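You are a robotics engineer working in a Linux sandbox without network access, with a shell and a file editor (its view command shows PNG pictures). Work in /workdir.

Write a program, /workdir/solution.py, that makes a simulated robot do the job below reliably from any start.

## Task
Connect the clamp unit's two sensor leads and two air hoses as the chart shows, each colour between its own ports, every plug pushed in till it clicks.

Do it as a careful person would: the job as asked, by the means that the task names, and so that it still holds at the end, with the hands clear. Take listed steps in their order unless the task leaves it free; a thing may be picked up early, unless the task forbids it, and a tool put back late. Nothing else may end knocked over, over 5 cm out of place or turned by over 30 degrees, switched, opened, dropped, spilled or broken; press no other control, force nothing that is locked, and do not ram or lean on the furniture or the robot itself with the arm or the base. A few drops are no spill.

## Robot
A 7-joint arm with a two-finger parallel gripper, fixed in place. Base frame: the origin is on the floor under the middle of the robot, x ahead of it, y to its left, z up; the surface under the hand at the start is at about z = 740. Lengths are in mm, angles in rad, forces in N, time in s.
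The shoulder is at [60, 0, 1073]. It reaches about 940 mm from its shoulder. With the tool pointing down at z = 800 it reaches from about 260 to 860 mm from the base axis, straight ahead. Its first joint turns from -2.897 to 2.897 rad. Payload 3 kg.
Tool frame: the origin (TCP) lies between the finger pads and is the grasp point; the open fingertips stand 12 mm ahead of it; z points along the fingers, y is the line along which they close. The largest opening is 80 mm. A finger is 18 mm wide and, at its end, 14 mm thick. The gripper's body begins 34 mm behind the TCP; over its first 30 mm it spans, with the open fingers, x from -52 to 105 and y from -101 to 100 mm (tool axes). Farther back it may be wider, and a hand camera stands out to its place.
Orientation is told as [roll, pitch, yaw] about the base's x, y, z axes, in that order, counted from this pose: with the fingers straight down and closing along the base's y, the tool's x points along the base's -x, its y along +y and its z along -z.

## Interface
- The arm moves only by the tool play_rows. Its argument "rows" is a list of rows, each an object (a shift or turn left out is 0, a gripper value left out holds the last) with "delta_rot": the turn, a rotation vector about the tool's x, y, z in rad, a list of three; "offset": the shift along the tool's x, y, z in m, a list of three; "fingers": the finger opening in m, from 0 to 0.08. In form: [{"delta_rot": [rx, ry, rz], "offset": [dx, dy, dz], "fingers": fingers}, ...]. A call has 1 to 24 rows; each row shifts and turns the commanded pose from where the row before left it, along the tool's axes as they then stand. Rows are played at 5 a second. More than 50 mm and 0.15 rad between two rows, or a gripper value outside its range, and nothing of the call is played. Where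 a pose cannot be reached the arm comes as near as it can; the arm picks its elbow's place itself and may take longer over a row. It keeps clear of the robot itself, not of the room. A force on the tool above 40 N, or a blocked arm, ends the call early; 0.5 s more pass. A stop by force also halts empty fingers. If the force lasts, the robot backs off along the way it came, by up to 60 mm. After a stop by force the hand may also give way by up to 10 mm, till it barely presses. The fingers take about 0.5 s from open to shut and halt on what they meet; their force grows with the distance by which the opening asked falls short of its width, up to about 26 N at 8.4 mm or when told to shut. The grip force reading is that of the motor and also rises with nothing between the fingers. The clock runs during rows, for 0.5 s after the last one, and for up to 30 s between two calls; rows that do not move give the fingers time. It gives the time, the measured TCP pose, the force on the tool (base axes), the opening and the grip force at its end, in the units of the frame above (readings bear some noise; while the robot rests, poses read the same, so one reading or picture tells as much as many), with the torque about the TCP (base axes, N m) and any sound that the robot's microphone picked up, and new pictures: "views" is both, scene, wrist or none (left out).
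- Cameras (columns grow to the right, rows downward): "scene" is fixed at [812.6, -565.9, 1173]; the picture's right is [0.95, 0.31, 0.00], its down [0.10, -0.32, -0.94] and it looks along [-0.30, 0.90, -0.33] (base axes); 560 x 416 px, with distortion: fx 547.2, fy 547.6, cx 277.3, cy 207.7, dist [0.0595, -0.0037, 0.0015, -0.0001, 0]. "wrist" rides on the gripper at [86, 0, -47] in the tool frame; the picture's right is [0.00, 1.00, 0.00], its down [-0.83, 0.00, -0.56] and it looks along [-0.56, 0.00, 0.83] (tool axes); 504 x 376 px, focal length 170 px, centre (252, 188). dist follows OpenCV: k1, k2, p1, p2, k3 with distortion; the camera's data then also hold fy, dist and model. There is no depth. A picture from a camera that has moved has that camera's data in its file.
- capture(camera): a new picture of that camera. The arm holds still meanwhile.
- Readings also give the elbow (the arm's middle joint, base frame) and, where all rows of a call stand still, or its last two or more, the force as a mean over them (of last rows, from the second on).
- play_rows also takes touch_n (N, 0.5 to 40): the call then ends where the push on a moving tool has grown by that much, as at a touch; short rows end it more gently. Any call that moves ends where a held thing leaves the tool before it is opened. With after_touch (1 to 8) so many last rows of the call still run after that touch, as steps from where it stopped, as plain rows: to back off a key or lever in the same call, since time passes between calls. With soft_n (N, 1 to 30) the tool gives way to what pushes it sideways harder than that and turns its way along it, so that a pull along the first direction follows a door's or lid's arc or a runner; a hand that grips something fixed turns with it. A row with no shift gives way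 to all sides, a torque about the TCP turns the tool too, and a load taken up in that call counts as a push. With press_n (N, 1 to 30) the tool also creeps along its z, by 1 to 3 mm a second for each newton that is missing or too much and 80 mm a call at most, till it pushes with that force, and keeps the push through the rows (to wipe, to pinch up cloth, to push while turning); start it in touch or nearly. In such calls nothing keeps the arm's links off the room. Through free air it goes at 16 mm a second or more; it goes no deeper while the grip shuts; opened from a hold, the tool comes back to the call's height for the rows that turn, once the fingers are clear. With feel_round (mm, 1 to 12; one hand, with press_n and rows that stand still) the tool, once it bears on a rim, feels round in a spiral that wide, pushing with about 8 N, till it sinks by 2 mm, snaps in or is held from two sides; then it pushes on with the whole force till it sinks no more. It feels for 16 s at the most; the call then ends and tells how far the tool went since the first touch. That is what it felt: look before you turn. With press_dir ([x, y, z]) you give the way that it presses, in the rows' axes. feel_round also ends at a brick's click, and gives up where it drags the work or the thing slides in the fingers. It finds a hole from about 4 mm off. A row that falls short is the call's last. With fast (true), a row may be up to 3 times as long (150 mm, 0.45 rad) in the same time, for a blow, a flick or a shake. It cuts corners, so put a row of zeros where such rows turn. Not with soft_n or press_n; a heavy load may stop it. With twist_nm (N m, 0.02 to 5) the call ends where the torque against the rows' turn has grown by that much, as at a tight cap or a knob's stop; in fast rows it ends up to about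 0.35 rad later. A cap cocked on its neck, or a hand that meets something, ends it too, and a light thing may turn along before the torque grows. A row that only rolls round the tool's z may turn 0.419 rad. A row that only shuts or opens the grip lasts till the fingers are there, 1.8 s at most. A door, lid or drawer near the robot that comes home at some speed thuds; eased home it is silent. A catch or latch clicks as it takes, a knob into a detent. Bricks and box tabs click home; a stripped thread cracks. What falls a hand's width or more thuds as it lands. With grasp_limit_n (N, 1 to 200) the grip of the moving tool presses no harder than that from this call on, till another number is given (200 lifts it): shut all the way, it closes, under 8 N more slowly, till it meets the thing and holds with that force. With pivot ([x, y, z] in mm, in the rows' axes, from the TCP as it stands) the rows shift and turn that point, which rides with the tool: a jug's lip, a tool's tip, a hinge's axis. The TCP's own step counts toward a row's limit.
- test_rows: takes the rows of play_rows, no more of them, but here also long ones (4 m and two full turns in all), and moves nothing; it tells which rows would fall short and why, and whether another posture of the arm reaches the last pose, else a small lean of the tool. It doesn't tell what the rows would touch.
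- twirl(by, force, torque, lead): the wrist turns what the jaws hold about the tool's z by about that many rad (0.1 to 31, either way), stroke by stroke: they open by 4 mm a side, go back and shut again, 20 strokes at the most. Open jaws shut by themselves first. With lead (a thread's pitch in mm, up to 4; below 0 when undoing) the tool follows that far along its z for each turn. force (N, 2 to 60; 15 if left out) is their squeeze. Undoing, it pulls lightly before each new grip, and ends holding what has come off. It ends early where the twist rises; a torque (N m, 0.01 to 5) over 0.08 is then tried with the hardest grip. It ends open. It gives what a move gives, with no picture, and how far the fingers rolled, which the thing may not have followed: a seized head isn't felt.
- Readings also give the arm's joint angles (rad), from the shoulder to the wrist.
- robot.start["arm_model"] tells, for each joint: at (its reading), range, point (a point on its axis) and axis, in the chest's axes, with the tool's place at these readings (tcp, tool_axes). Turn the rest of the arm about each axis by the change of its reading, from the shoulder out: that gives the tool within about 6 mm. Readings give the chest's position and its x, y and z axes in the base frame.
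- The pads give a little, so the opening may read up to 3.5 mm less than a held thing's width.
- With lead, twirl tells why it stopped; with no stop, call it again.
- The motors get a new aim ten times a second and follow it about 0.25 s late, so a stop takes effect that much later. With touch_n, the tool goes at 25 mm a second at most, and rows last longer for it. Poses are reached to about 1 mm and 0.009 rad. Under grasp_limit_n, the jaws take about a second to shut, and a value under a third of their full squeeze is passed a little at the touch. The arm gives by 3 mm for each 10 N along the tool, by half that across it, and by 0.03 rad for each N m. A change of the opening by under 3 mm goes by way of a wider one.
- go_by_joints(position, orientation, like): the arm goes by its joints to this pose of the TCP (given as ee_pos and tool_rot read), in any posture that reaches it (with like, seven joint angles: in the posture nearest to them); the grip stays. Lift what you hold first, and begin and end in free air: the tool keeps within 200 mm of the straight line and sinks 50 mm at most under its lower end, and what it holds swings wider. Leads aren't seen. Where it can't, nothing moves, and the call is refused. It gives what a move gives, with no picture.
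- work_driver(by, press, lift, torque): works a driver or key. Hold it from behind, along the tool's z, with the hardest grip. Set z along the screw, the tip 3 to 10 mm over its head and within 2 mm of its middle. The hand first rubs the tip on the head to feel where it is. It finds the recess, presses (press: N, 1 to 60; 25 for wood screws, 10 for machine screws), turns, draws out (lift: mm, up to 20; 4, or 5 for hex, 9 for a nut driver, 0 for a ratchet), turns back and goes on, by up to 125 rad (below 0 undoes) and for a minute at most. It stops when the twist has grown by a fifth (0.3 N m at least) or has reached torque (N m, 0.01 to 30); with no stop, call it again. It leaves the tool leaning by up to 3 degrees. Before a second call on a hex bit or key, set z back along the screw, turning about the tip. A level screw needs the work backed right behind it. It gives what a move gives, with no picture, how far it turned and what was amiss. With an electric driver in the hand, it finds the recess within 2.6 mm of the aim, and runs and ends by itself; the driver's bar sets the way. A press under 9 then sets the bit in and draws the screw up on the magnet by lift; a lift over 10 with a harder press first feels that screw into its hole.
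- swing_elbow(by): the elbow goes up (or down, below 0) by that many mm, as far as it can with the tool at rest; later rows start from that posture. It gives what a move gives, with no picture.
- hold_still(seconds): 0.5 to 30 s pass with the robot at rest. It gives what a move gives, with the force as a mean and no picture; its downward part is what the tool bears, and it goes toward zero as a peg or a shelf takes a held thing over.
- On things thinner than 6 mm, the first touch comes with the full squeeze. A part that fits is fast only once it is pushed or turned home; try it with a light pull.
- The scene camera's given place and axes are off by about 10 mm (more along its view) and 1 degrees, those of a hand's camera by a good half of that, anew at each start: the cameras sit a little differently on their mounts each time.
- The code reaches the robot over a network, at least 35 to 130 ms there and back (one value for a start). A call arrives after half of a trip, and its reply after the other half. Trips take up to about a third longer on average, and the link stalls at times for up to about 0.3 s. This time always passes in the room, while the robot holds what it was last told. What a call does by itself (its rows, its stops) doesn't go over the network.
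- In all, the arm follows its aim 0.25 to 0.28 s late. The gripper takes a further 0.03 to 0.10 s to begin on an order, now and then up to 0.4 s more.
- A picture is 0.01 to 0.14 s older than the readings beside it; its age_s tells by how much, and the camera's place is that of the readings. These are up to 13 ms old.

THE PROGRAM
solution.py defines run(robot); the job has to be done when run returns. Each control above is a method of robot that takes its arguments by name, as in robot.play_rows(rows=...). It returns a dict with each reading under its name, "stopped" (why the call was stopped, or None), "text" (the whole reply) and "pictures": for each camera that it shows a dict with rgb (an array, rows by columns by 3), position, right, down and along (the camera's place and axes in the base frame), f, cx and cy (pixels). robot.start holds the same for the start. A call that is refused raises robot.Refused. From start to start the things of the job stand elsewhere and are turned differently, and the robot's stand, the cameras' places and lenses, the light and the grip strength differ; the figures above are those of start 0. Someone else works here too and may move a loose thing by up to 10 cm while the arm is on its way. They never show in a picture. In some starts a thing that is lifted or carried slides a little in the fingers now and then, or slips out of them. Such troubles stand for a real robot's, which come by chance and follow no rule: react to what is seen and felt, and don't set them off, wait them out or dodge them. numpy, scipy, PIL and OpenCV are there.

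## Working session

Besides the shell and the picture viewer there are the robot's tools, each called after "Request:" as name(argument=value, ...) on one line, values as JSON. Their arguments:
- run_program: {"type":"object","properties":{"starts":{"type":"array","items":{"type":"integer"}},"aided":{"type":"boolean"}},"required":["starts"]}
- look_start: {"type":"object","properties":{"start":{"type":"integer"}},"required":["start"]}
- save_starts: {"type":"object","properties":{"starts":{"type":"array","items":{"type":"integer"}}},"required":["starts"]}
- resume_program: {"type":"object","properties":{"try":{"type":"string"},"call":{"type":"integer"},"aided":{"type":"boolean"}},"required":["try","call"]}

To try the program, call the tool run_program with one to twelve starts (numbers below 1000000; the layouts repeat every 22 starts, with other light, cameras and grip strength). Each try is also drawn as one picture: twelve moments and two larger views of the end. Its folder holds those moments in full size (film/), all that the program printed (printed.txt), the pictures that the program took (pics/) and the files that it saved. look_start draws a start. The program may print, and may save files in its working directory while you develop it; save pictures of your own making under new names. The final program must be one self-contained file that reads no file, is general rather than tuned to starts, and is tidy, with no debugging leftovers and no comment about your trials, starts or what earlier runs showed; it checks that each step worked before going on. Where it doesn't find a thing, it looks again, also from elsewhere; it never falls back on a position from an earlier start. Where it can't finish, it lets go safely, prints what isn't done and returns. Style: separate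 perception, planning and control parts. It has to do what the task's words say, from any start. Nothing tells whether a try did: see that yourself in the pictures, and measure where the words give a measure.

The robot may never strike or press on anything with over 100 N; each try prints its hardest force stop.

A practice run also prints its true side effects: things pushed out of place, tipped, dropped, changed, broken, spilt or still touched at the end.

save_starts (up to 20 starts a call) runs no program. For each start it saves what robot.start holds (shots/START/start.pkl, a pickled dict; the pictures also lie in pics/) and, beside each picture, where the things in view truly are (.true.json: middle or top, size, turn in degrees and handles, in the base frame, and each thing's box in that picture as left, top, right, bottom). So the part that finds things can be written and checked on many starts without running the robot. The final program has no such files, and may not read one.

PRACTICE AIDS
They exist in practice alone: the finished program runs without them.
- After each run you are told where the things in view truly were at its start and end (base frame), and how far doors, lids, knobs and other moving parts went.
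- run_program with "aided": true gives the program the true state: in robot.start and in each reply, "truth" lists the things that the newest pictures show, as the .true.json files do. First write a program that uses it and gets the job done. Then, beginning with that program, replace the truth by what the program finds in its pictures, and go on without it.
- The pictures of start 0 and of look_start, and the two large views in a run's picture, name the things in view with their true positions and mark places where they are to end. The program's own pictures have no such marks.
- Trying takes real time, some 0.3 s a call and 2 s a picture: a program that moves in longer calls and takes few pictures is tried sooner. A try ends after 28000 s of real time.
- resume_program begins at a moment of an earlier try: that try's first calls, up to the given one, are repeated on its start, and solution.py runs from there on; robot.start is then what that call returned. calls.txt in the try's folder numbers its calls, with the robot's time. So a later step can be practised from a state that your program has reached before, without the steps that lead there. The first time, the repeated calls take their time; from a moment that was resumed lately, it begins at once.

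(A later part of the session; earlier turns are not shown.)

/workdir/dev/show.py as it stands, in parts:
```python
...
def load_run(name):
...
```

Request:
run_program(starts=[44,45,46,47,48,49,50,51,52,53], aided=true)

```text
start 44: the program ran to its end; ended at 528 s after 189 calls; force stops 0; side effects: none; picture: runs/021_start44/film.png
truly, at the start (base frame, mm): yellow sensor lead middle [201.0, 440.0, 743.0]; yellow sensor plug middle [269.0, 528.0, 747.0], turned -51.0 degrees; yellow sensor plug middle [301.0, 489.0, 747.0], turned -51.0 degrees; green sensor lead middle [316.0, 317.0, 743.0]; green sensor plug middle [353.0, 421.0, 747.0], turned -32.0 degrees; green sensor plug middle [395.0, 394.0, 747.0], turned -32.0 degrees; blue air hose middle [573.0, 127.0, 743.0]; blue air plug middle [676.0, 171.0, 747.0], turned -80.0 degrees; blue air plug middle [685.0, 122.0, 747.0], turned -80.0 degrees; red air hose middle [772.0, 54.0, 743.0]; red air plug middle [826.0, 153.0, 747.0], turned -42.0 degrees; red air plug middle [863.0, 120.0, 747.0], turned -42.0 degrees
truly, at the end (base frame, mm): yellow sensor lead middle [431.0, 303.0, 771.0]; yellow sensor plug middle [454.0, 423.0, 792.0], turned -45.0 degrees; yellow sensor plug middle [552.0, 326.0, 792.0], turned -45.0 degrees; green sensor lead middle [421.0, 310.0, 768.0]; green sensor plug middle [478.0, 399.0, 792.0], turned -45.0 degrees; green sensor plug middle [510.0, 368.0, 792.0], turned -45.0 degrees; blue air hose middle [579.0, 156.0, 768.0]; blue air plug middle [604.0, 276.0, 792.0], turned -45.0 degrees; blue air plug middle [699.0, 181.0, 792.0], turned -45.0 degrees; red air hose middle [566.0, 167.0, 770.0]; red air plug middle [628.0, 252.0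, 792.0], turned -45.0 degrees; red air plug middle [658.0, 222.0, 792.0], turned -45.0 degrees; wiring chart middle [795.0, 427.0, 873.0], turned -53.0 degrees
All eight plugs have clicked into their ports.

start 45: the program ran to its end; ended at 1877 s after 795 calls; force stops 0; side effects: none; picture: runs/021_start45/film.png
truly, at the start (base frame, mm): yellow sensor lead middle [130.0, 620.0, 743.0]; yellow sensor plug middle [210.0, 697.0, 747.0], turned -59.0 degrees; yellow sensor plug middle [236.0, 653.0, 747.0], turned -59.0 degrees; green sensor lead middle [180.0, 428.0, 743.0]; green sensor plug middle [268.0, 495.0, 747.0], turned -66.0 degrees; green sensor plug middle [289.0, 449.0, 747.0], turned -66.0 degrees; blue air hose middle [613.0, -12.0, 744.0]; blue air plug middle [618.0, 100.0, 747.0], turned -14.0 degrees; blue air plug middle [665.0, 89.0, 747.0], turned -17.0 degrees; red air hose middle [662.0, 0.0, 743.0]; red air plug middle [750.0, 70.0, 747.0], turned -65.0 degrees; red air plug middle [771.0, 24.0, 747.0], turned -63.0 degrees
truly, at the end (base frame, mm): yellow sensor lead middle [325.0, 339.0, 771.0]; yellow sensor plug middle [348.0, 459.0, 792.0], turned -45.0 degrees; yellow sensor plug middle [446.0, 361.0, 792.0], turned -45.0 degrees; green sensor lead middle [314.0, 346.0, 768.0]; green sensor plug middle [373.0, 434.0, 792.0], turned -44.0 degrees; green sensor plug middle [403.0, 404.0, 792.0], turned -45.0 degrees; blue air hose middle [473.0, 193.0, 766.0]; blue air plug middle [498.0, 312.0, 792.0], turned -45.0 degrees; blue air plug middle [593.0, 217.0, 792.0], turned -45.0 degrees; red air hose middle [462.0, 198.0, 769.0]; red air plug middle [522.0, 287.0, 792.0], turned -45.0 degrees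; red air plug middle [552.0, 258.0, 792.0], turned -45.0 degrees; wiring chart middle [694.0, 468.0, 873.0], turned -63.0 degrees
Setback: the fingers came down on something
Setback: the fingers came down on something
Setback: the plug did not click into hub 1
Setback: the plug did not click into hub 1
Setback: the plug did not click into hub 1
Setback: the plug did not click into hub 1
Setback: the fingers came down on something
Setback: the fingers came down on something
Setback: the fingers came down on something
Setback: the fingers came down on something
Setback: the cable was missed
Setback: the cable was missed
Setback: the cable was missed
Setback: the cable was missed
Setback: the fingers came down on something
Setback: the fingers came down on something
Setback: the fingers came down on something
Setback: the fingers came down on something
Setback: the cable was missed
Setback: the cable was missed
Setback: the cable was missed
Setback: the fingers came down on something
Setback: the cable was missed
Setback: the fingers came down on something
Setback: the fingers came down on something
Setback: the fingers came down on something
Setback: the cable was missed
Setback: the cable was missed
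Setback: the cable was missed
Setback: the cable was missed
All eight plugs have clicked into their ports.

start 46: the program ran to its end; ended at 526 s after 165 calls; force stops 0; side effects: none; picture: runs/021_start46/film.png
truly, at the start (base frame, mm): yellow sensor lead middle [172.0, 462.0, 744.0]; yellow sensor plug middle [221.0, 563.0, 747.0], turned -35.0 degrees; yellow sensor plug middle [249.0, 537.0, 747.0], turned -35.0 degrees; green sensor lead middle [227.0, 433.0, 744.0]; green sensor plug middle [316.0, 499.0, 747.0], turned -65.0 degrees; green sensor plug middle [334.0, 454.0, 747.0], turned -68.0 degrees; blue air hose middle [484.0, 82.0, 743.0]; blue air plug middle [584.0, 132.0, 747.0], turned -76.0 degrees; blue air plug middle [596.0, 84.0, 747.0], turned -76.0 degrees; red air hose middle [703.0, -113.0, 743.0]; red air plug middle [752.0, -12.0, 747.0], turned -39.0 degrees; red air plug middle [791.0, -43.0, 747.0], turned -39.0 degrees
truly, at the end (base frame, mm): yellow sensor lead middle [375.0, 304.0, 772.0]; yellow sensor plug middle [481.0, 326.0, 792.0], turned -27.0 degrees; yellow sensor plug middle [384.0, 423.0, 792.0], turned -45.0 degrees; green sensor lead middle [343.0, 316.0, 779.0]; green sensor plug middle [408.0, 399.0, 792.0], turned -45.0 degrees; green sensor plug middle [439.0, 368.0, 792.0], turned -45.0 degrees; blue air hose middle [508.0, 157.0, 768.0]; blue air plug middle [533.0, 276.0, 792.0], turned -46.0 degrees; blue air plug middle [628.0, 181.0, 792.0], turned -45.0 degrees; red air hose middle [497.0, 163.0, 769.0]; red air plug middle [557.0, 252.0, 792.0], turned -45.0 degrees; red air plug middle [587.0, 222.0, 792.0], turned -45.0 degrees; wiring chart middle [740.0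, 415.0, 873.0], turned -39.0 degrees
All eight plugs have clicked into their ports.

start 47: the program ran to its end; ended at 544 s after 165 calls; force stops 0; side effects: none; picture: runs/021_start47/film.png
truly, at the start (base frame, mm): yellow sensor lead middle [143.0, 674.0, 744.0]; yellow sensor plug middle [226.0, 750.0, 747.0], turned -64.0 degrees; yellow sensor plug middle [255.0, 689.0, 747.0], turned -66.0 degrees; green sensor lead middle [226.0, 694.0, 743.0]; green sensor plug middle [323.0, 746.0, 747.0], turned -73.0 degrees; green sensor plug middle [336.0, 698.0, 747.0], turned -75.0 degrees; blue air hose middle [660.0, 229.0, 743.0]; blue air plug middle [742.0, 307.0, 747.0], turned -59.0 degrees; blue air plug middle [767.0, 264.0, 747.0], turned -59.0 degrees; red air hose middle [712.0, 32.0, 743.0]; red air plug middle [748.0, 138.0, 747.0], turned -32.0 degrees; red air plug middle [790.0, 111.0, 747.0], turned -32.0 degrees
truly, at the end (base frame, mm): yellow sensor lead middle [356.0, 452.0, 769.0]; yellow sensor plug middle [384.0, 565.0, 792.0], turned -45.0 degrees; yellow sensor plug middle [481.0, 467.0, 792.0], turned -58.0 degrees; green sensor lead middle [354.0, 456.0, 770.0]; green sensor plug middle [439.0, 510.0, 792.0], turned -123.0 degrees; green sensor plug middle [408.0, 541.0, 792.0], turned -45.0 degrees; blue air hose middle [514.0, 330.0, 775.0]; blue air plug middle [533.0, 418.0, 792.0], turned -45.0 degrees; blue air plug middle [628.0, 323.0, 792.0], turned -45.0 degrees; red air hose middle [502.0, 300.0, 769.0]; red air plug middle [558.0, 393.0, 792.0], turned -45.0 degrees; red air plug middle [587.0, 363.0, 792.0], turned -44.0 degrees; wiring chart middle [782.0, 599.0, 873.0], turned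 -52.0 degrees
All eight plugs have clicked into their ports.

start 48: the program ran to its end; ended at 580 s after 201 calls; force stops 0; side effects: none; picture: runs/021_start48/film.png
truly, at the start (base frame, mm): yellow sensor lead middle [133.0, 507.0, 743.0]; yellow sensor plug middle [210.0, 587.0, 747.0], turned -57.0 degrees; yellow sensor plug middle [237.0, 545.0, 747.0], turned -57.0 degrees; green sensor lead middle [308.0, 310.0, 743.0]; green sensor plug middle [328.0, 419.0, 747.0], turned -23.0 degrees; green sensor plug middle [374.0, 399.0, 747.0], turned -23.0 degrees; blue air hose middle [643.0, 55.0, 743.0]; blue air plug middle [701.0, 152.0, 747.0], turned -44.0 degrees; blue air plug middle [737.0, 117.0, 747.0], turned -44.0 degrees; red air hose middle [787.0, 53.0, 743.0]; red air plug middle [855.0, 143.0, 747.0], turned -50.0 degrees; red air plug middle [887.0, 104.0, 747.0], turned -50.0 degrees; wiring chart middle [618.0, 548.0, 873.0], turned -31.0 degrees
truly, at the end (base frame, mm): yellow sensor lead middle [360.0, 303.0, 771.0]; yellow sensor plug middle [384.0, 423.0, 792.0], turned -45.0 degrees; yellow sensor plug middle [481.0, 326.0, 792.0], turned -45.0 degrees; green sensor lead middle [353.0, 308.0, 768.0]; green sensor plug middle [408.0, 399.0, 792.0], turned -45.0 degrees; green sensor plug middle [439.0, 368.0, 792.0], turned -45.0 degrees; blue air hose middle [511.0, 155.0, 768.0]; blue air plug middle [533.0, 276.0, 792.0], turned -45.0 degrees; blue air plug middle [628.0, 181.0, 792.0], turned -45.0 degrees; red air hose middle [500.0, 160.0, 768.0]; red air plug middle [557.0, 252.0, 792.0], turned -45.0 degrees; red air plug middle [587.0, 222.0, 792.0], turned -45.0 degrees; wiring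 chart middle [618.0, 548.0, 873.0], turned -31.0 degrees
All eight plugs have clicked into their ports.

start 49: the program ran to its end; ended at 650 s after 207 calls; force stops 0; side effects: none; picture: runs/021_start49/film.png
truly, at the start (base frame, mm): yellow sensor lead middle [301.0, 688.0, 743.0]; yellow sensor plug middle [330.0, 779.0, 747.0], turned -11.0 degrees; yellow sensor plug middle [379.0, 770.0, 747.0], turned -11.0 degrees; green sensor lead middle [257.0, 578.0, 743.0]; green sensor plug middle [328.0, 662.0, 747.0], turned -53.0 degrees; green sensor plug middle [358.0, 622.0, 747.0], turned -53.0 degrees; blue air hose middle [581.0, 202.0, 743.0]; blue air plug middle [669.0, 271.0, 747.0], turned -65.0 degrees; blue air plug middle [690.0, 225.0, 747.0], turned -65.0 degrees; red air hose middle [748.0, 149.0, 743.0]; red air plug middle [803.0, 248.0, 747.0], turned -42.0 degrees; red air plug middle [840.0, 214.0, 747.0], turned -42.0 degrees
truly, at the end (base frame, mm): yellow sensor lead middle [353.0, 456.0, 767.0]; yellow sensor plug middle [384.0, 565.0, 792.0], turned -45.0 degrees; yellow sensor plug middle [481.0, 467.0, 792.0], turned -45.0 degrees; green sensor lead middle [350.0, 457.0, 771.0]; green sensor plug middle [439.0, 510.0, 792.0], turned 31.0 degrees; green sensor plug middle [408.0, 541.0, 792.0], turned -45.0 degrees; blue air hose middle [510.0, 298.0, 768.0]; blue air plug middle [533.0, 418.0, 792.0], turned -46.0 degrees; blue air plug middle [628.0, 323.0, 792.0], turned -45.0 degrees; red air hose middle [499.0, 303.0, 768.0]; red air plug middle [558.0, 394.0, 792.0], turned -45.0 degrees; red air plug middle [587.0, 364.0, 792.0], turned -46.0 degrees; wiring chart middle [793.0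, 567.0, 873.0], turned -31.0 degrees
All eight plugs have clicked into their ports.

start 50: the program ran to its end; ended at 567 s after 181 calls; force stops 0; side effects: none; picture: runs/021_start50/film.png
truly, at the start (base frame, mm): yellow sensor lead middle [256.0, 386.0, 743.0]; yellow sensor plug middle [302.0, 487.0, 747.0], turned -37.0 degrees; yellow sensor plug middle [341.0, 456.0, 747.0], turned -38.0 degrees; green sensor lead middle [327.0, 498.0, 743.0]; green sensor plug middle [391.0, 588.0, 747.0], turned -48.0 degrees; green sensor plug middle [424.0, 551.0, 747.0], turned -48.0 degrees; blue air hose middle [573.0, 31.0, 743.0]; blue air plug middle [631.0, 127.0, 747.0], turned -44.0 degrees; blue air plug middle [667.0, 93.0, 747.0], turned -44.0 degrees; red air hose middle [782.0, 79.0, 743.0]; red air plug middle [884.0, 127.0, 747.0], turned -78.0 degrees; red air plug middle [894.0, 78.0, 747.0], turned -78.0 degrees
truly, at the end (base frame, mm): yellow sensor lead middle [443.0, 303.0, 772.0]; yellow sensor plug middle [552.0, 326.0, 792.0], turned 160.0 degrees; yellow sensor plug middle [455.0, 423.0, 792.0], turned -45.0 degrees; green sensor lead middle [408.0, 323.0, 776.0]; green sensor plug middle [479.0, 399.0, 792.0], turned -45.0 degrees; green sensor plug middle [510.0, 368.0, 792.0], turned -45.0 degrees; blue air hose middle [579.0, 157.0, 768.0]; blue air plug middle [604.0, 276.0, 792.0], turned -46.0 degrees; blue air plug middle [699.0, 181.0, 792.0], turned -45.0 degrees; red air hose middle [568.0, 163.0, 769.0]; red air plug middle [628.0, 252.0, 792.0], turned -45.0 degrees; red air plug middle [658.0, 222.0, 792.0], turned -45.0 degrees; wiring chart middle [842.0, 456.0, 873.0], turned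 -32.0 degrees
All eight plugs have clicked into their ports.

start 51: the program ran to its end; ended at 468 s after 159 calls; force stops 0; side effects: none; picture: runs/021_start51/film.png
truly, at the start (base frame, mm): yellow sensor lead middle [25.0, 582.0, 743.0]; yellow sensor plug middle [111.0, 652.0, 747.0], turned -64.0 degrees; yellow sensor plug middle [133.0, 608.0, 747.0], turned -64.0 degrees; green sensor lead middle [213.0, 477.0, 743.0]; green sensor plug middle [252.0, 580.0, 747.0], turned -34.0 degrees; green sensor plug middle [293.0, 552.0, 747.0], turned -34.0 degrees; blue air hose middle [502.0, 151.0, 743.0]; blue air plug middle [543.0, 255.0, 747.0], turned -34.0 degrees; blue air plug middle [585.0, 227.0, 747.0], turned -34.0 degrees; red air hose middle [642.0, 112.0, 743.0]; red air plug middle [731.0, 181.0, 747.0], turned -65.0 degrees; red air plug middle [751.0, 136.0, 747.0], turned -65.0 degrees
truly, at the end (base frame, mm): yellow sensor lead middle [325.0, 409.0, 771.0]; yellow sensor plug middle [348.0, 529.0, 792.0], turned -45.0 degrees; yellow sensor plug middle [446.0, 432.0, 792.0], turned -45.0 degrees; green sensor lead middle [315.0, 416.0, 768.0]; green sensor plug middle [373.0, 505.0, 792.0], turned -44.0 degrees; green sensor plug middle [403.0, 474.0, 792.0], turned -45.0 degrees; blue air hose middle [473.0, 262.0, 768.0]; blue air plug middle [498.0, 382.0, 792.0], turned -45.0 degrees; blue air plug middle [593.0, 287.0, 792.0], turned -45.0 degrees; red air hose middle [463.0, 267.0, 769.0]; red air plug middle [522.0, 358.0, 792.0], turned -45.0 degrees; red air plug middle [552.0, 328.0, 792.0], turned -45.0 degrees; wiring chart middle [704.0, 531.0, 873.0], turned -43.0 degrees
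All eight plugs have clicked into their ports.

start 52: the program ran to its end; ended at 653 s after 211 calls; force stops 0; side effects: none; picture: runs/021_start52/film.png
truly, at the start (base frame, mm): yellow sensor lead middle [415.0, 549.0, 743.0]; yellow sensor plug middle [426.0, 659.0, 747.0], turned -19.0 degrees; yellow sensor plug middle [473.0, 643.0, 747.0], turned -19.0 degrees; green sensor lead middle [306.0, 459.0, 743.0]; green sensor plug middle [406.0, 506.0, 747.0], turned -78.0 degrees; green sensor plug middle [416.0, 457.0, 747.0], turned -78.0 degrees; blue air hose middle [613.0, 69.0, 743.0]; blue air plug middle [697.0, 143.0, 747.0], turned -61.0 degrees; blue air plug middle [721.0, 99.0, 747.0], turned -61.0 degrees; red air hose middle [795.0, 177.0, 743.0]; red air plug middle [880.0, 252.0, 747.0], turned -63.0 degrees; red air plug middle [903.0, 207.0, 747.0], turned -63.0 degrees
truly, at the end (base frame, mm): yellow sensor lead middle [466.0, 339.0, 770.0]; yellow sensor plug middle [490.0, 459.0, 792.0], turned -45.0 degrees; yellow sensor plug middle [587.0, 361.0, 792.0], turned -45.0 degrees; green sensor lead middle [457.0, 346.0, 765.0]; green sensor plug middle [514.0, 434.0, 792.0], turned -44.0 degrees; green sensor plug middle [545.0, 404.0, 792.0], turned -45.0 degrees; blue air hose middle [614.0, 192.0, 768.0]; blue air plug middle [639.0, 312.0, 792.0], turned -45.0 degrees; blue air plug middle [734.0, 217.0, 792.0], turned -45.0 degrees; red air hose middle [605.0, 197.0, 769.0]; red air plug middle [664.0, 287.0, 792.0], turned -45.0 degrees; red air plug middle [693.0, 258.0, 792.0], turned -45.0 degrees; wiring chart middle [790.0, 599.0, 873.0], turned -36.0 degrees
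Setback: the arm stopped in row 2: the held thing left the tool
All eight plugs have clicked into their ports.

start 53: the program ran to its end; ended at 630 s after 203 calls; force stops 0; side effects: none; picture: runs/021_start53/film.png
truly, at the start (base frame, mm): yellow sensor lead middle [246.0, 606.0, 743.0]; yellow sensor plug middle [295.0, 705.0, 747.0], turned -40.0 degrees; yellow sensor plug middle [334.0, 673.0, 747.0], turned -40.0 degrees; green sensor lead middle [428.0, 608.0, 743.0]; green sensor plug middle [420.0, 718.0, 747.0], turned -9.0 degrees; green sensor plug middle [470.0, 710.0, 747.0], turned -9.0 degrees; blue air hose middle [745.0, 307.0, 743.0]; blue air plug middle [847.0, 359.0, 747.0], turned -82.0 degrees; blue air plug middle [854.0, 309.0, 747.0], turned -82.0 degrees; red air hose middle [779.0, 69.0, 743.0]; red air plug middle [825.0, 171.0, 747.0], turned -37.0 degrees; red air plug middle [865.0, 141.0, 747.0], turned -37.0 degrees
truly, at the end (base frame, mm): yellow sensor lead middle [463.0, 482.0, 774.0]; yellow sensor plug middle [490.0, 600.0, 792.0], turned -45.0 degrees; yellow sensor plug middle [587.0, 503.0, 792.0], turned -45.0 degrees; green sensor lead middle [463.0, 489.0, 770.0]; green sensor plug middle [545.0, 545.0, 792.0], turned -176.0 degrees; green sensor plug middle [514.0, 576.0, 792.0], turned -45.0 degrees; blue air hose middle [623.0, 328.0, 768.0]; blue air plug middle [639.0, 453.0, 792.0], turned -46.0 degrees; blue air plug middle [734.0, 358.0, 792.0], turned -46.0 degrees; red air hose middle [604.0, 339.0, 769.0]; red air plug middle [664.0, 429.0, 792.0], turned -45.0 degrees; red air plug middle [693.0, 399.0, 792.0], turned -45.0 degrees; wiring chart middle [774.0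, 741.0, 873.0], turned -60.0 degrees
All eight plugs have clicked into their ports.
```

```bash
cd /workdir; grep -v " seat \| pull " runs/021_start45/notes.txt | cut -c1-150 | head -90
```

```text
10 calibration lock=0.51 misfit=0.19 count=8 unit=[358.4,468.8,792.0]
11 chart score=1.00 read=True
14 ends colour=green at=(-81,-44,-19d) (-34,-62,-21d) covered=0 step=Grasp cost=0.00 landing=None port=hub 1
14 ends colour=yellow at=(-216,45,-10d) (-264,57,-9d) covered=0 step=Grasp cost=30.45 landing=[250.0,-135.0] port=sensor 1
14 chosen colour=green
16 close off=[-0.4,0.9,0.0] turn=0.01 cost=0.00 pitch=0.00
23 trouble text=the fingers came down on something
27 ends colour=green at=(-82,-45,-20d) (-35,-64,-22d) covered=0 step=Grasp cost=25.00 landing=None port=hub 1
27 ends colour=yellow at=(-218,46,-14d) covered=0 step=NoneType cost=None landing=None port=
27 chosen colour=green
29 close off=[-0.3,0.0,0.0] turn=0.00 cost=0.00 pitch=0.00
33 trouble text=the fingers came down on something
37 ends colour=green at=(-35,-64,-22d) (-82,-45,-19d) covered=0 step=Drag cost=36.61 landing=None port=
37 ends colour=yellow at=(-216,43,-14d) covered=0 step=Grasp cost=30.45 landing=[250.0,-135.0] port=sensor 1
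37 chosen colour=green
39 cable shift=-0.50 turn=-0.04
44 pinch short=1.31 width=2.60 pitch=0.00 at=(-50,-104,-21d) to=(-39,-142,3d)
51 ends colour=green at=(-36,-92,-12d) covered=0 step=Grasp cost=25.00 landing=None port=hub 1
51 ends colour=yellow at=(-218,47,-11d) (-266,59,-11d) covered=0 step=Grasp cost=30.45 landing=[250.0,-135.0] port=sensor 1
51 chosen colour=green
53 close off=[-0.4,-0.4,0.0] turn=-0.01 cost=0.00 pitch=0.00
58 grip width=13.30
60 hold quality=0.90 moved=[-1.1,0.1,0.0] tip=0.90 width=13.30
64 push clicked=False miss=[-43.7,-43.1,-23.2]
65 feel clicked=False miss=[-43.7,-43.6,-23.7]
67 hold quality=0.92 moved=[0.4,0.1,-0.2] tip=1.77 width=13.40
70 push clicked=False miss=[-18.5,-41.4,-14.7]
71 feel clicked=False miss=[-18.3,-35.0,-16.0]
73 hold quality=0.92 moved=[-0.2,0.1,0.2] tip=2.92 width=13.40
76 push clicked=False miss=[-7.9,-37.7,-8.6]
77 feel clicked=False miss=[-7.5,-31.2,-8.9]
79 hold quality=0.92 moved=[0.1,0.1,-0.7] tip=5.18 width=13.30
82 push clicked=False miss=[-3.7,-40.6,-13.3]
83 feel clicked=False miss=[-4.2,-34.1,-13.5]
84 trouble text=the plug did not click into hub 1
91 ends colour=green at=(-80,-45,24d) (78,-66,-20d) covered=0 step=Grasp cost=6.75 landing=None port=hub 1
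91 ends colour=yellow at=(-218,46,-9d) (-268,50,91d) covered=0 step=Grasp cost=44.14 landing=[250.0,-135.0] port=sensor 1
91 chosen colour=green
93 close off=[-0.0,0.1,0.0] turn=0.01 cost=0.00 pitch=0.00
98 grip width=12.90
100 hold quality=0.89 moved=[0.6,0.0,-0.8] tip=1.60 width=12.90
103 push clicked=False miss=[0.7,-37.8,-29.7]
104 feel clicked=False miss=[0.5,-31.3,-30.9]
106 hold quality=0.90 moved=[-1.7,0.1,1.0] tip=1.61 width=13.00
109 push clicked=False miss=[1.4,-37.8,-16.7]
110 feel clicked=False miss=[1.5,-31.7,-17.7]
112 hold quality=0.92 moved=[0.2,0.1,-0.2] tip=2.24 width=13.00
115 push clicked=False miss=[0.6,-35.6,-8.9]
116 feel clicked=False miss=[0.6,-35.6,-9.0]
118 hold quality=0.92 moved=[-0.1,0.1,0.1] tip=2.18 width=13.00
121 push clicked=False miss=[0.6,-39.3,-12.1]
122 feel clicked=False miss=[0.8,-33.2,-12.4]
123 trouble text=the plug did not click into hub 1
130 ends colour=green at=(-80,-45,25d) (82,-65,-20d) covered=0 step=Grasp cost=31.75 landing=None port=hub 1
130 ends colour=yellow at=(-219,46,-9d) (-273,55,83d) covered=0 step=Grasp cost=44.37 landing=[250.0,-135.0] port=sensor 1
130 chosen colour=green
132 close off=[-0.1,-0.1,0.0] turn=0.01 cost=6.75 pitch=0.00
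137 grip width=13.10
139 hold quality=0.89 moved=[-0.3,0.2,-0.4] tip=0.85 width=13.10
142 push clicked=False miss=[5.0,-37.6,-24.2]
143 feel clicked=False miss=[4.8,-31.5,-25.1]
145 hold quality=0.93 moved=[0.1,0.2,-0.1] tip=2.05 width=13.00
148 push clicked=False miss=[3.0,-35.6,-14.4]
149 feel clicked=False miss=[3.3,-29.7,-14.5]
151 hold quality=0.92 moved=[-0.4,0.2,0.4] tip=3.08 width=13.00
154 push clicked=False miss=[0.9,-36.2,-8.1]
155 feel clicked=False miss=[1.2,-34.9,-8.7]
157 hold quality=0.93 moved=[0.4,0.2,-0.4] tip=2.63 width=13.00
160 push clicked=False miss=[0.6,-38.4,-11.5]
161 feel clicked=False miss=[1.0,-32.9,-12.4]
162 trouble text=the plug did not click into hub 1
169 ends colour=green at=(81,-67,-23d) (-80,-45,26d) covered=0 step=Drag cost=34.16 landing=None port=
169 ends colour=yellow at=(-218,45,1d) (-270,52,89d) covered=0 step=Grasp cost=52.57 landing=[250.0,-135.0] port=sensor 1
169 chosen colour=green
171 cable shift=-1.00 turn=0.04
176 pinch short=-0.39 width=2.50 pitch=0.00 at=(65,-107,-20d) to=(76,-145,2d)
183 ends colour=green at=(85,-99,-34d) (-81,-44,25d) covered=0 step=Grasp cost=0.00 landing=None port=hub 1
183 ends colour=yellow at=(-218,46,-10d) (-267,59,-8d) covered=0 step=Grasp cost=44.59 landing=[250.0,-135.0] port=sensor 1
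183 chosen colour=green
185 close off=[-0.7,-0.2,0.0] turn=-0.00 cost=0.00 pitch=0.00
190 grip width=13.40
192 hold quality=0.93 moved=[-1.2,0.2,0.4] tip=0.76 width=13.40
195 push clicked=False miss=[6.0,-60.0,-1.5]
196 feel clicked=False miss=[5.8,-53.9,-2.7]
198 hold quality=0.91 moved=[0.3,0.2,-0.6] tip=5.15 width=13.40
201 push clicked=False miss=[4.0,-51.6,-6.1]
202 feel clicked=False miss=[4.3,-45.0,-7.5]
204 hold quality=0.92 moved=[-0.2,0.2,0.1] tip=5.24 width=13.40
207 push clicked=False miss=[4.0,-50.8,-4.5]
208 feel clicked=False miss=[3.7,-45.3,-5.1]
```

View /workdir/runs/021_start45/film.png

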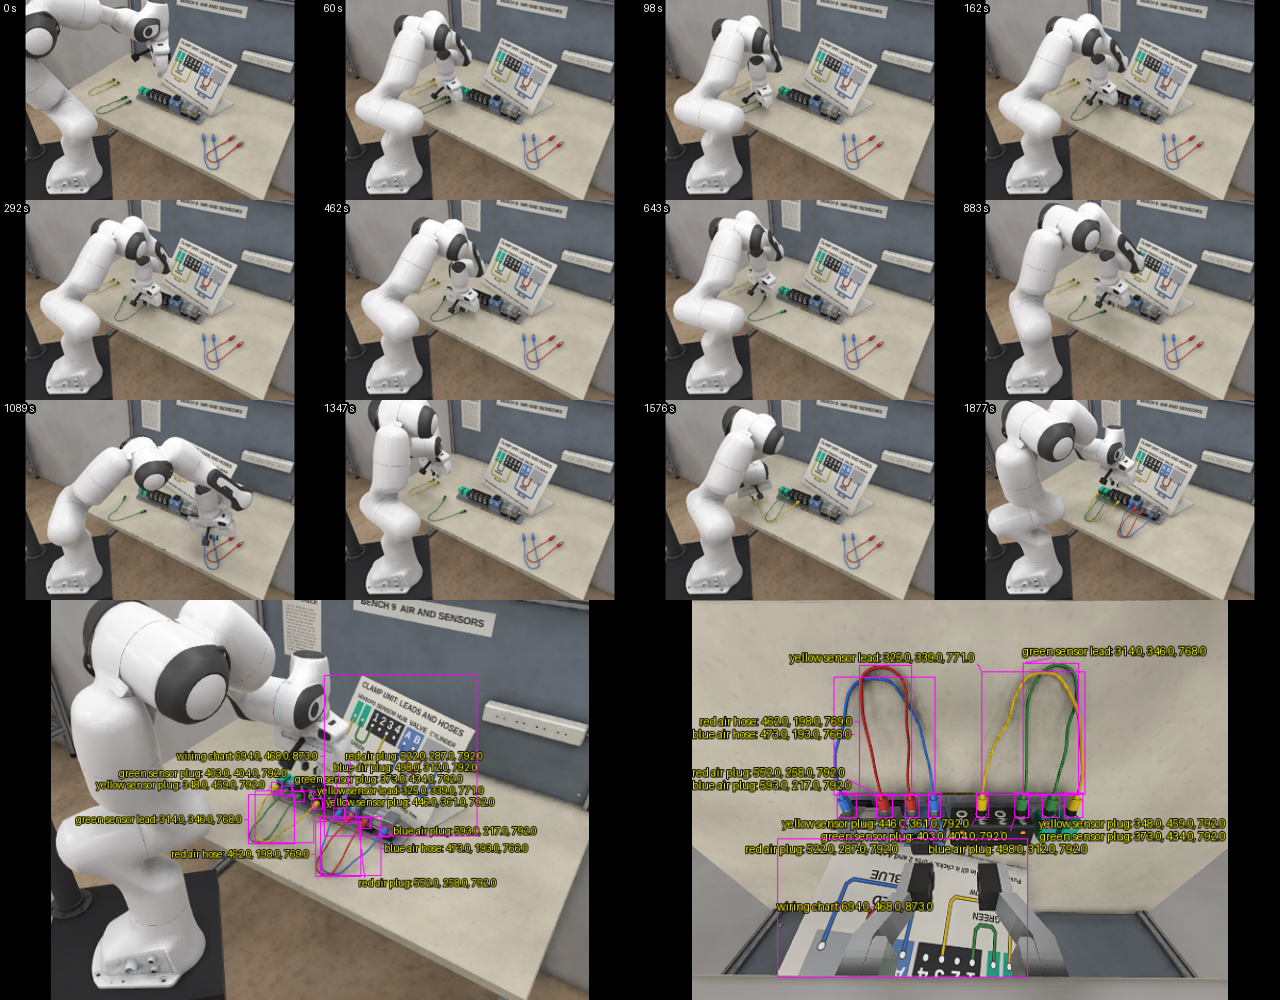

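```bash
cd /workdir/dev; python3 show.py c 021_start45 14 34; python3 show.py c 021_start45 57 72; python3 - <<'E'
from show import *
L,K,mount,site=load_run('021_start45')
for i in (17,18,19,59,60,61,62,63,64):
    print(i,L[i][2]['text'][:700].replace('\n',' | '));print()
E
```

```text
14 ['look_from', 'find_leads'] {} 23 [123.4 -62.  169.2] F [-0.6 -0.1  0.5] 23.7  
15 ['hover', 'take'] {} 12 [106.1 -63.2 155. ] F [ 0.2  0.6 -0.4] 23.7  
16 ['hover', 'take'] {'touch_n': 6} 8 [ 51.6 -65.5  89.2] F [-0.8 -0.8  0.3] 23.7  
17 ['descend', 'come_down_on'] {'touch_n': 6} 3 [ 47.9 -66.4  88.2] F [-0.3  0.3 -0.8] 23.7  
18 ['descend', 'come_down_on'] {'touch_n': 4} 24 [ 16.  -68.6  40.8] F [ 0.5 -0.2 -0.4] 23.7  
19 ['descend', 'come_down_on'] {'touch_n': 4} 14 [ -2.6 -69.9  14.1] F [0.1 0.5 0.6] 23.7  
20 ['descend', 'come_down_on'] {'touch_n': 4} 24 [-12.4 -70.2  -1.5] F [-0.1 -1.1  0. ] 23.7  
21 ['descend', 'come_down_on'] {'touch_n': 4} 2 [-12.4 -70.2  -1.4] F [-0.2  0.5 -0.1] 23.7  
22 ['descend', 'come_down_on'] {'touch_n': 4} 24 [-26.9 -71.8 -25.7] F [-0.1  0.2  2. ] 23.7  stopped in row 24: the force on the tool changed by as much 
23 ['descend', 'come_down_on'] {} 1 [-26.9 -71.8 -25.6] F [-0.4 -0.6  0.9] 23.7  
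24 ['set_fingers', 'let_go'] {} 4 [-26.8 -71.8 -24.8] F [ 0.1  0.1 -0.2] 27.9  
25 ['let_go', '<module>'] {} 2 [-25.7 -73.  -18.7] F [-0.   0.6 -1. ] 27.9  
26 ['set_fingers', 'let_go'] {} 4 [-25.8 -73.  -18.7] F [-0.8 -0.  -0.7] 24.0  
27 ['look_from', 'find_leads'] {} 13 [-25.4 -73.8  -7.9] F [-0.8  0.6  0.4] 24.0  
28 ['hover', 'take'] {} 5 [-25.3 -74.7   0.3] F [-0.1 -0.   0.1] 24.0  
29 ['hover', 'take'] {'touch_n': 6} 3 [-26.2 -75.1  -1.7] F [ 0.6 -0.1 -0.8] 24.0  
30 ['descend', 'come_down_on'] {'touch_n': 6} 1 [-26.3 -75.2  -2.5] F [0.1 0.6 0.4] 24.0  
31 ['descend', 'come_down_on'] {'touch_n': 4} 9 [-27.7 -75.2  -6.1] F [0.5 0.1 0. ] 24.0  
32 ['descend', 'come_down_on'] {'touch_n': 4} 15 [-33.3 -74.6 -25.8] F [ 0.4 -0.1 -0.4] 24.0  
33 ['descend', 'come_down_on'] {'touch_n': 4} 12 [-33.3 -74.6 -31. ] F [-0.4 -0.6  0.1] 24.0  
34 ['set_fingers', 'let_go'] {} 4 [-33.4 -74.5 -30.9] F [-0.3 -0.1  0.7] 27.8  
57 ['descend', 'come_down_on'] {'touch_n': 4} 5 [-36.3 -98.4 -37.2] F [ 0.9  0.4 -0.6] 24.3  
58 ['set_fingers', 'grip'] {} 4 [-36.3 -98.4 -37.2] F [ 0.3 -0.8  0.6] 13.3  
59 ['carry', 'connect'] {'touch_n': 7} 10 [-35.9 -98.  -35.1] F [ 0.5 -0.2  0.1] 13.3  
60 ['check_hold', 'insert'] {'touch_n': 7} 6 [ -5.8 -87.  -24.5] F [-0.3  0.3 -0.4] 13.3  
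61 ['insert', 'connect'] {'touch_n': 6} 22 [  6.3 -81.5 -20.7] F [-0.8 -0.   0.1] 13.3  
62 ['push_home', 'insert'] {'touch_n': 15} 24 [ 15.6 -74.5 -18.6] F [-0.   0.1  0.1] 13.3  
63 ['push_home', 'insert'] {'touch_n': 15} 24 [ 26.6 -67.2 -16.3] F [ 0.5 -0.8  0.2] 13.3  
64 ['push_home', 'insert'] {'touch_n': 15} 5 [ 34.3 -62.6 -15.4] F [-0.1 -0.8  0.6] 13.3  
65 ['push_home', 'insert'] {'press_n': 17, 'feel_round': 6} 4 [ 34.4 -63.1 -15.9] F [-0.4  0.6 -0.3] 13.4  
66 ['back_out', 'insert'] {'touch_n': 20} 9 [ 33.6 -85.6 -15.3] F [-0.4 -0.2 -0.6] 13.4  
67 ['check_hold', 'insert'] {'touch_n': 7} 4 [ 47.9 -74.7  -8.3] F [ 0.1 -0.4  0.4] 13.4  
68 ['insert', 'connect'] {'touch_n': 6} 12 [ 52.  -71.5  -7.8] F [-0.6  1.  -0.6] 13.4  
69 ['push_home', 'insert'] {'touch_n': 15} 24 [ 56.1 -66.4  -7.4] F [0.8 0.  0.2] 13.4  
70 ['push_home', 'insert'] {'touch_n': 15} 10 [ 59.5 -61.2  -6.7] F [-0.1 -0.4 -0.1] 13.4  
71 ['push_home', 'insert'] {'press_n': 17, 'feel_round': 6} 4 [ 59.7 -54.8  -8. ] F [0.1 0.1 0.5] 13.4  
72 ['back_out', 'insert'] {'touch_n': 20} 9 [ 59.  -77.5  -6.7] F [-0.1 -0.4  0. ] 13.4  
17 time: 51.0 | ee_pos: [345.3, 388.0, 880.2] | tool_rot: [0.017, -0.195, 0.609] | wrist_force: [0.0, 0.4, -0.8] | torque: [-0.01, -0.01, -0.03] | grip_width: 23.7 | finger_force: 0.0 | joint angles: [0.791, 0.44, 0.243, 1.974, 2.84, -0.571, -2.512] | elbow: [193.1, 161.6, 1327.8] | out of reach, approached as far as the arm can: row 1 (row 1: joint 5, 6 at its end (1 is at the shoulder); short by 26.0 mm and 0.087 rad) | joints allow a turn about the tool's z of: [4.538, -1.222] | chest position: [0.1, 0.0, 1072.9] | chest axes: [[1.0, 0.0, 0.0], [0.0, 1.0, 0.0], [0.0, 0.0, 1.0]]

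18 time: 54.6 | ee_pos: [321.2, 409.0, 832.8] | tool_rot: [0.026, -0.127, 0.536] | wrist_force: [0.2, -0.5, -0.4] | torque: [0.04, 0.01, 0.0] | grip_width: 23.7 | finger_force: 0.0 | joint angles: [0.859, 0.578, 0.237, 1.901, 2.827, -0.572, -2.374] | elbow: [203.6, 195.0, 1295.2] | out of reach, approached as far as the arm can: row 15 (row 15: joint 5, 6 at its end (1 is at the shoulder); short by 4.0 mm and 0.017 rad) | joints allow a turn about the tool's z of: [4.363, -1.222] | chest position: [0.1, 0.0, 1072.9] | chest axes: [[1.0, 0.0, 0.0], [0.0, 1.0, 0.0], [0.0, 0.0, 1.0]]

19 time: 56.9 | ee_pos: [307.1, 421.2, 806.1] | tool_rot: [0.021, -0.098, 0.494] | wrist_force: [0.4, 0.3, 0.6] | torque: [-0.01, 0.01, 0.0] | grip_width: 23.7 | finger_force: 0.1 | joint angles: [0.908, 0.66, 0.225, 1.848, 2.817, -0.578, -2.288] | elbow: [202.5, 214.4, 1271.6] | out of reach, approached as far as the arm can: row 9 (row 9: joint 5, 6 at its end (1 is at the shoulder); short by 4.0 mm and 0.017 rad) | joints allow a turn about the tool's z of: [4.363, -1.396] | chest position: [0.1, 0.0, 1072.9] | chest axes: [[1.0, 0.0, 0.0], [0.0, 1.0, 0.0], [0.0, 0.0, 1.0]]

59 time: 128.6 | ee_pos: [263.7, 424.9, 756.9] | tool_rot: [0.004, -0.009, 0.573] | wrist_force: [0.2, -0.5, 0.1] | torque: [-0.01, 0.01, 0.01] | grip_width: 13.3 | finger_force: 35.9 | joint angles: [0.97, 0.78, 0.227, 1.808, 2.847, -0.576, -2.332] | elbow: [201.9, 242.6, 1240.4] | out of reach, approached as far as the arm can: row 1 (row 1: joint 5, 6 at its end (1 is at the shoulder); short by 33.0 mm and 0.0 rad) | joints allow a turn about the tool's z of: [4.363, -1.396] | chest position: [0.1, 0.0, 1072.9] | chest axes: [[1.0, 0.0, 0.0], [0.0, 1.0, 0.0], [0.0, 0.0, 1.0]]

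60 time: 130.7 | ee_pos: [292.8, 411.4, 767.5] | tool_rot: [0.016, -0.021, 0.621] | wrist_force: [0.0, 0.4, -0.4] | torque: [0.03, -0.02, -0.03] | grip_width: 13.3 | finger_force: 35.8 | joint angles: [0.899, 0.75, 0.225, 1.822, 2.866, -0.572, -2.47] | elbow: [214.9, 225.7, 1247.6] | out of reach, approached as far as the arm can: row 2 (row 2: joint 5, 6 at its end (1 is at the shoulder); short by 33.0 mm and 0.052 rad) | joints allow a turn about the tool's z of: [4.538, -1.222] | chest position: [0.1, 0.0, 1072.9] | chest axes: [[1.0, 0.0, 0.0], [0.0, 1.0, 0.0], [0.0, 0.0, 1.0]]

61 time: 133.7 | ee_pos: [305.2, 406.7, 771.3] | tool_rot: [0.014, -0.034, 0.641] | wrist_force: [-0.6, 0.6, 0.1] | torque: [0.0, 0.01, 0.01] | grip_width: 13.3 | finger_force: 35.6 | joint angles: [0.867, 0.74, 0.236, 1.829, 2.847, -0.569, -2.496] | elbow: [222.5, 220.9, 1252.1] | out of reach, approached as far as the arm can: row 4 (row 4: joint 5, 6 at its end (1 is at the shoulder); short by 6.0 mm and 0.017 rad) | joints allow a turn about the tool's z of: [4.538, -1.222] | chest position: [0.1, 0.0, 1072.9] | chest axes: [[1.0, 0.0, 0.0], [0.0, 1.0, 0.0], [0.0, 0.0, 1.0]]

62 time: 135.9 | ee_pos: [316.7, 405.1, 773.4] | tool_rot: [0.021, -0.04, 0.66] | wrist_force: [0.1, 0.1, 0.1] | torque: [-0.03, 0.03, -0.03] | grip_width: 13.3 | finger_force: 35.7 | joint angles: [0.829, 0.744, 0.255, 1.819, 2.831, -0.572, -2.527] | elbow: [228.7, 215.9, 1252.0] | out of reach, approached as far as the arm can: row 8 (row 8: joint 5, 6 at its end (1 is at the shoulder); short by 4.0 mm and 0.017 rad) | joints allow a turn about the tool's z of: [4.538, -1.222] | chest position: [0.1, 0.0, 1072.9] | chest axes: [[1.0, 0.0, 0.0], [0.0, 1.0, 0.0], [0.0, 0.0, 1.0]]

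63 time: 138.0 | ee_pos: [329.7, 402.5, 775.7] | tool_rot: [0.019, -0.052, 0.686] | wrist_force: [-0.2, -0.9, 0.2] | torque: [0.01, 0.0, 0.01] | grip_width: 13.3 | finger_force: 36.1 | joint angles: [0.817, 0.74, 0.239, 1.81, 2.847, -0.569, -2.592] | elbow: [232.7, 213.9, 1252.6] | out of reach, approached as far as the arm can: row 8 (row 8: joint 5, 6 at its end (1 is at the shoulder); short by 4.0 mm and 0.017 rad) | joints allow a turn about the tool's z of: [4.538, -1.047] | chest position: [0.1, 0.0, 1072.9] | chest axes: [[1.0, 0.0, 0.0], [0.0, 1.0, 0.0], [0.0, 0.0, 1.0]]

64 time: 139.7 | ee_pos: [338.4, 400.3, 776.6] | tool_rot: [0.019, -0.053, 0.694] | wrist_force: [-0.6, -0.5, 0.6] | torque: [0.01, 0.03, 0.02] | grip_width: 13.3 | finger_force: 36.1 | joint angles: [0.791, 0.747, 0.251, 1.796, 2.836, -0.579, -2.611] | elbow: [238.2, 211.9, 1251.7] | joints allow a turn about the tool's z of: [0.0, 0.0] | chest position: [0.1, 0.0, 1072.9] | chest axes: [[1.0, 0.0, 0.0], [0.0, 1.0, 0.0], [0.0, 0.0, 1.0]]
```

```bash
cd /workdir/dev; python3 - <<'E'
from show import *
import re,glob,os
L,K,mount,site=load_run('021_start45')
print(L[0][2].keys())
print(L[0][2]['arm_model'])
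jk=[k for k in L[1][2] if 'joint' in k]; print(jk, L[1][2].keys())
for i in range(0,17):
    r=L[i][2]; m=re.search(r'out of reach.*',r['text'])
    print(i,[s for s in L[i][3] if s not in('play','try_move','move','look','sight','run','call')][:1],np.round(r['ee_pos']),np.round(r['tool_rot'],2),r[jk[0]],m and m.group(0)[:150])
E
```

```text
dict_keys(['stopped', 'text', 'time', 'ee_pos', 'tool_rot', 'wrist_force', 'torque', 'grip_width', 'finger_force', 'joint angles', 'elbow', 'chest position', 'chest axes', 'truth', 'pictures', 'arm_model'])
{'at': [0.53547, -0.43005, 0.00332, 2.4644, 0.00157, 1.10724, 0.53756], 'range': [[-2.86234, 2.86234], [-1.72788, 1.72788], [-2.86234, 2.86234], [0.10472, 3.03687], [-2.86234, 2.86234], [-0.57596, 3.12414], [-3.64774, 2.07694]], 'point': [[60.0, 0.0, 0.0], [60.0, 0.0, 0.0], [-53.3, -67.2, 287.2], [11.0, -28.7, 321.6], [337.7, 166.2, 223.7], [337.7, 166.2, 223.7], [413.2, 211.3, 116.7]], 'axis': [[0.0, 0.0, 1.0], [-0.5102, 0.8601, 0.0], [-0.3586, -0.2127, 0.909], [-0.5128, 0.8585, -0.0014], [0.7682, 0.4581, -0.4472], [-0.5122, 0.8588, -0.0001], [0.0, -0.0001, -1.0]], 'slides': [False, False, False, False, False, False, False], 'tcp': [413.2, 211.3, 16.7], 'tool_axes': [[-1.0, -0.0002, 0.0], [-0.0002, 1.0, -0.0001], [0.0, -0.0001, -1.0]]}
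['joint angles', "joints allow a turn about the tool's z of"] dict_keys(['stopped', 'text', 'time', 'ee_pos', 'tool_rot', 'wrist_force', 'mean force', 'torque', 'grip_width', 'finger_force', 'joint angles', 'elbow', "joints allow a turn about the tool's z of", 'chest position', 'chest axes', 'truth', 'pictures'])
0 [] [ 413.  211. 1090.] [0. 0. 0.] [0.536, -0.429, 0.003, 2.464, 0.002, 1.107, 0.538] None
1 ['survey_unit'] [ 395.  285. 1072.] [ 0.   -0.1   0.71] [0.702, -0.377, 0.002, 2.491, 0.003, 0.925, -0.005] None
2 ['survey_unit'] [ 398.  271. 1034.] [ 0.   -0.35  0.79] [0.726, -0.443, -0.059, 2.744, 0.044, 0.492, -0.157] None
3 ['survey_unit'] [394. 273. 891.] [-0.   -0.34  0.79] [0.937, -0.024, -0.175, 2.813, 0.412, 0.01, -0.443] None
4 ['survey_unit'] [361. 367. 835.] [ 0.   -0.18  0.08] [1.175, 0.241, -0.286, 2.553, -0.265, 0.241, 1.072] None
5 ['survey_unit'] [386. 350. 859.] [ 0.44 -0.17  0.78] [0.077, 0.236, 0.684, 2.505, 0.798, 0.422, -0.81] None
6 ['survey_unit'] [389. 340. 820.] [-0.   -0.17  0.78] [0.819, 0.278, -0.017, 2.583, -0.016, 0.108, 0.038] None
7 ['survey_unit'] [464. 327. 884.] [0.   0.26 0.78] [0.709, 0.319, -0.023, 2.122, -0.017, 0.962, -0.082] None
8 ['survey_unit'] [481. 248. 819.] [ 0.   -0.18  0.78] [0.482, 0.307, 0.065, 2.527, 0.175, 0.14, -0.408] None
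9 ['survey_unit'] [486. 248. 858.] [-0.44 -0.17  0.79] [1.581, 0.372, -0.998, 2.539, -0.538, 0.19, 0.421] None
10 ['survey_unit'] [506. 223. 834.] [-0.   -0.17  1.48] [0.166, 0.291, 0.281, 2.457, 0.223, 0.318, -1.255] None
11 ['survey_chart'] [466. 334. 963.] [ 0.   -0.79  0.78] [0.286, 0.086, 0.457, 2.281, 2.754, 0.003, -2.806] None
12 ['survey_chart'] [439. 306. 961.] [-0.   -0.35  0.78] [-0.106, 0.314, 0.927, 2.063, 2.683, -0.571, -2.824] out of reach, approached as far as the arm can: row 4 (row 4: joint 6 at its end (1 is at the shoulder); short by 8.0 mm and 0.087 rad)
13 ['look_from'] [419. 321. 963.] [ 0.   -0.33  0.78] [0.164, 0.257, 0.656, 2.049, 2.854, -0.572, -2.929] out of reach, approached as far as the arm can: row 4 (row 4: joint 5, 6 at its end (1 is at the shoulder); short by 22.0 mm and 0.035 rad)
14 ['look_from'] [402. 338. 961.] [-0.01 -0.32  0.78] [0.297, 0.246, 0.578, 2.051, 2.848, -0.574, -2.862] out of reach, approached as far as the arm can: row 4 (row 4: joint 5, 6 at its end (1 is at the shoulder); short by 26.0 mm and 0.035 rad)
15 ['hover'] [389. 349. 947.] [ 0.01 -0.3   0.74] [0.459, 0.269, 0.447, 2.044, 2.864, -0.571, -2.798] out of reach, approached as far as the arm can: row 4 (row 4: joint 5, 6 at its end (1 is at the shoulder); short by 22.0 mm and 0.07 rad)
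16 ['hover'] [349. 386. 881.] [ 0.02 -0.2   0.62] [0.775, 0.438, 0.248, 1.972, 2.843, -0.572, -2.534] out of reach, approached as far as the arm can: row 3 (row 3: joint 5, 6 at its end (1 is at the shoulder); short by 23.0 mm and 0.052 rad)
```

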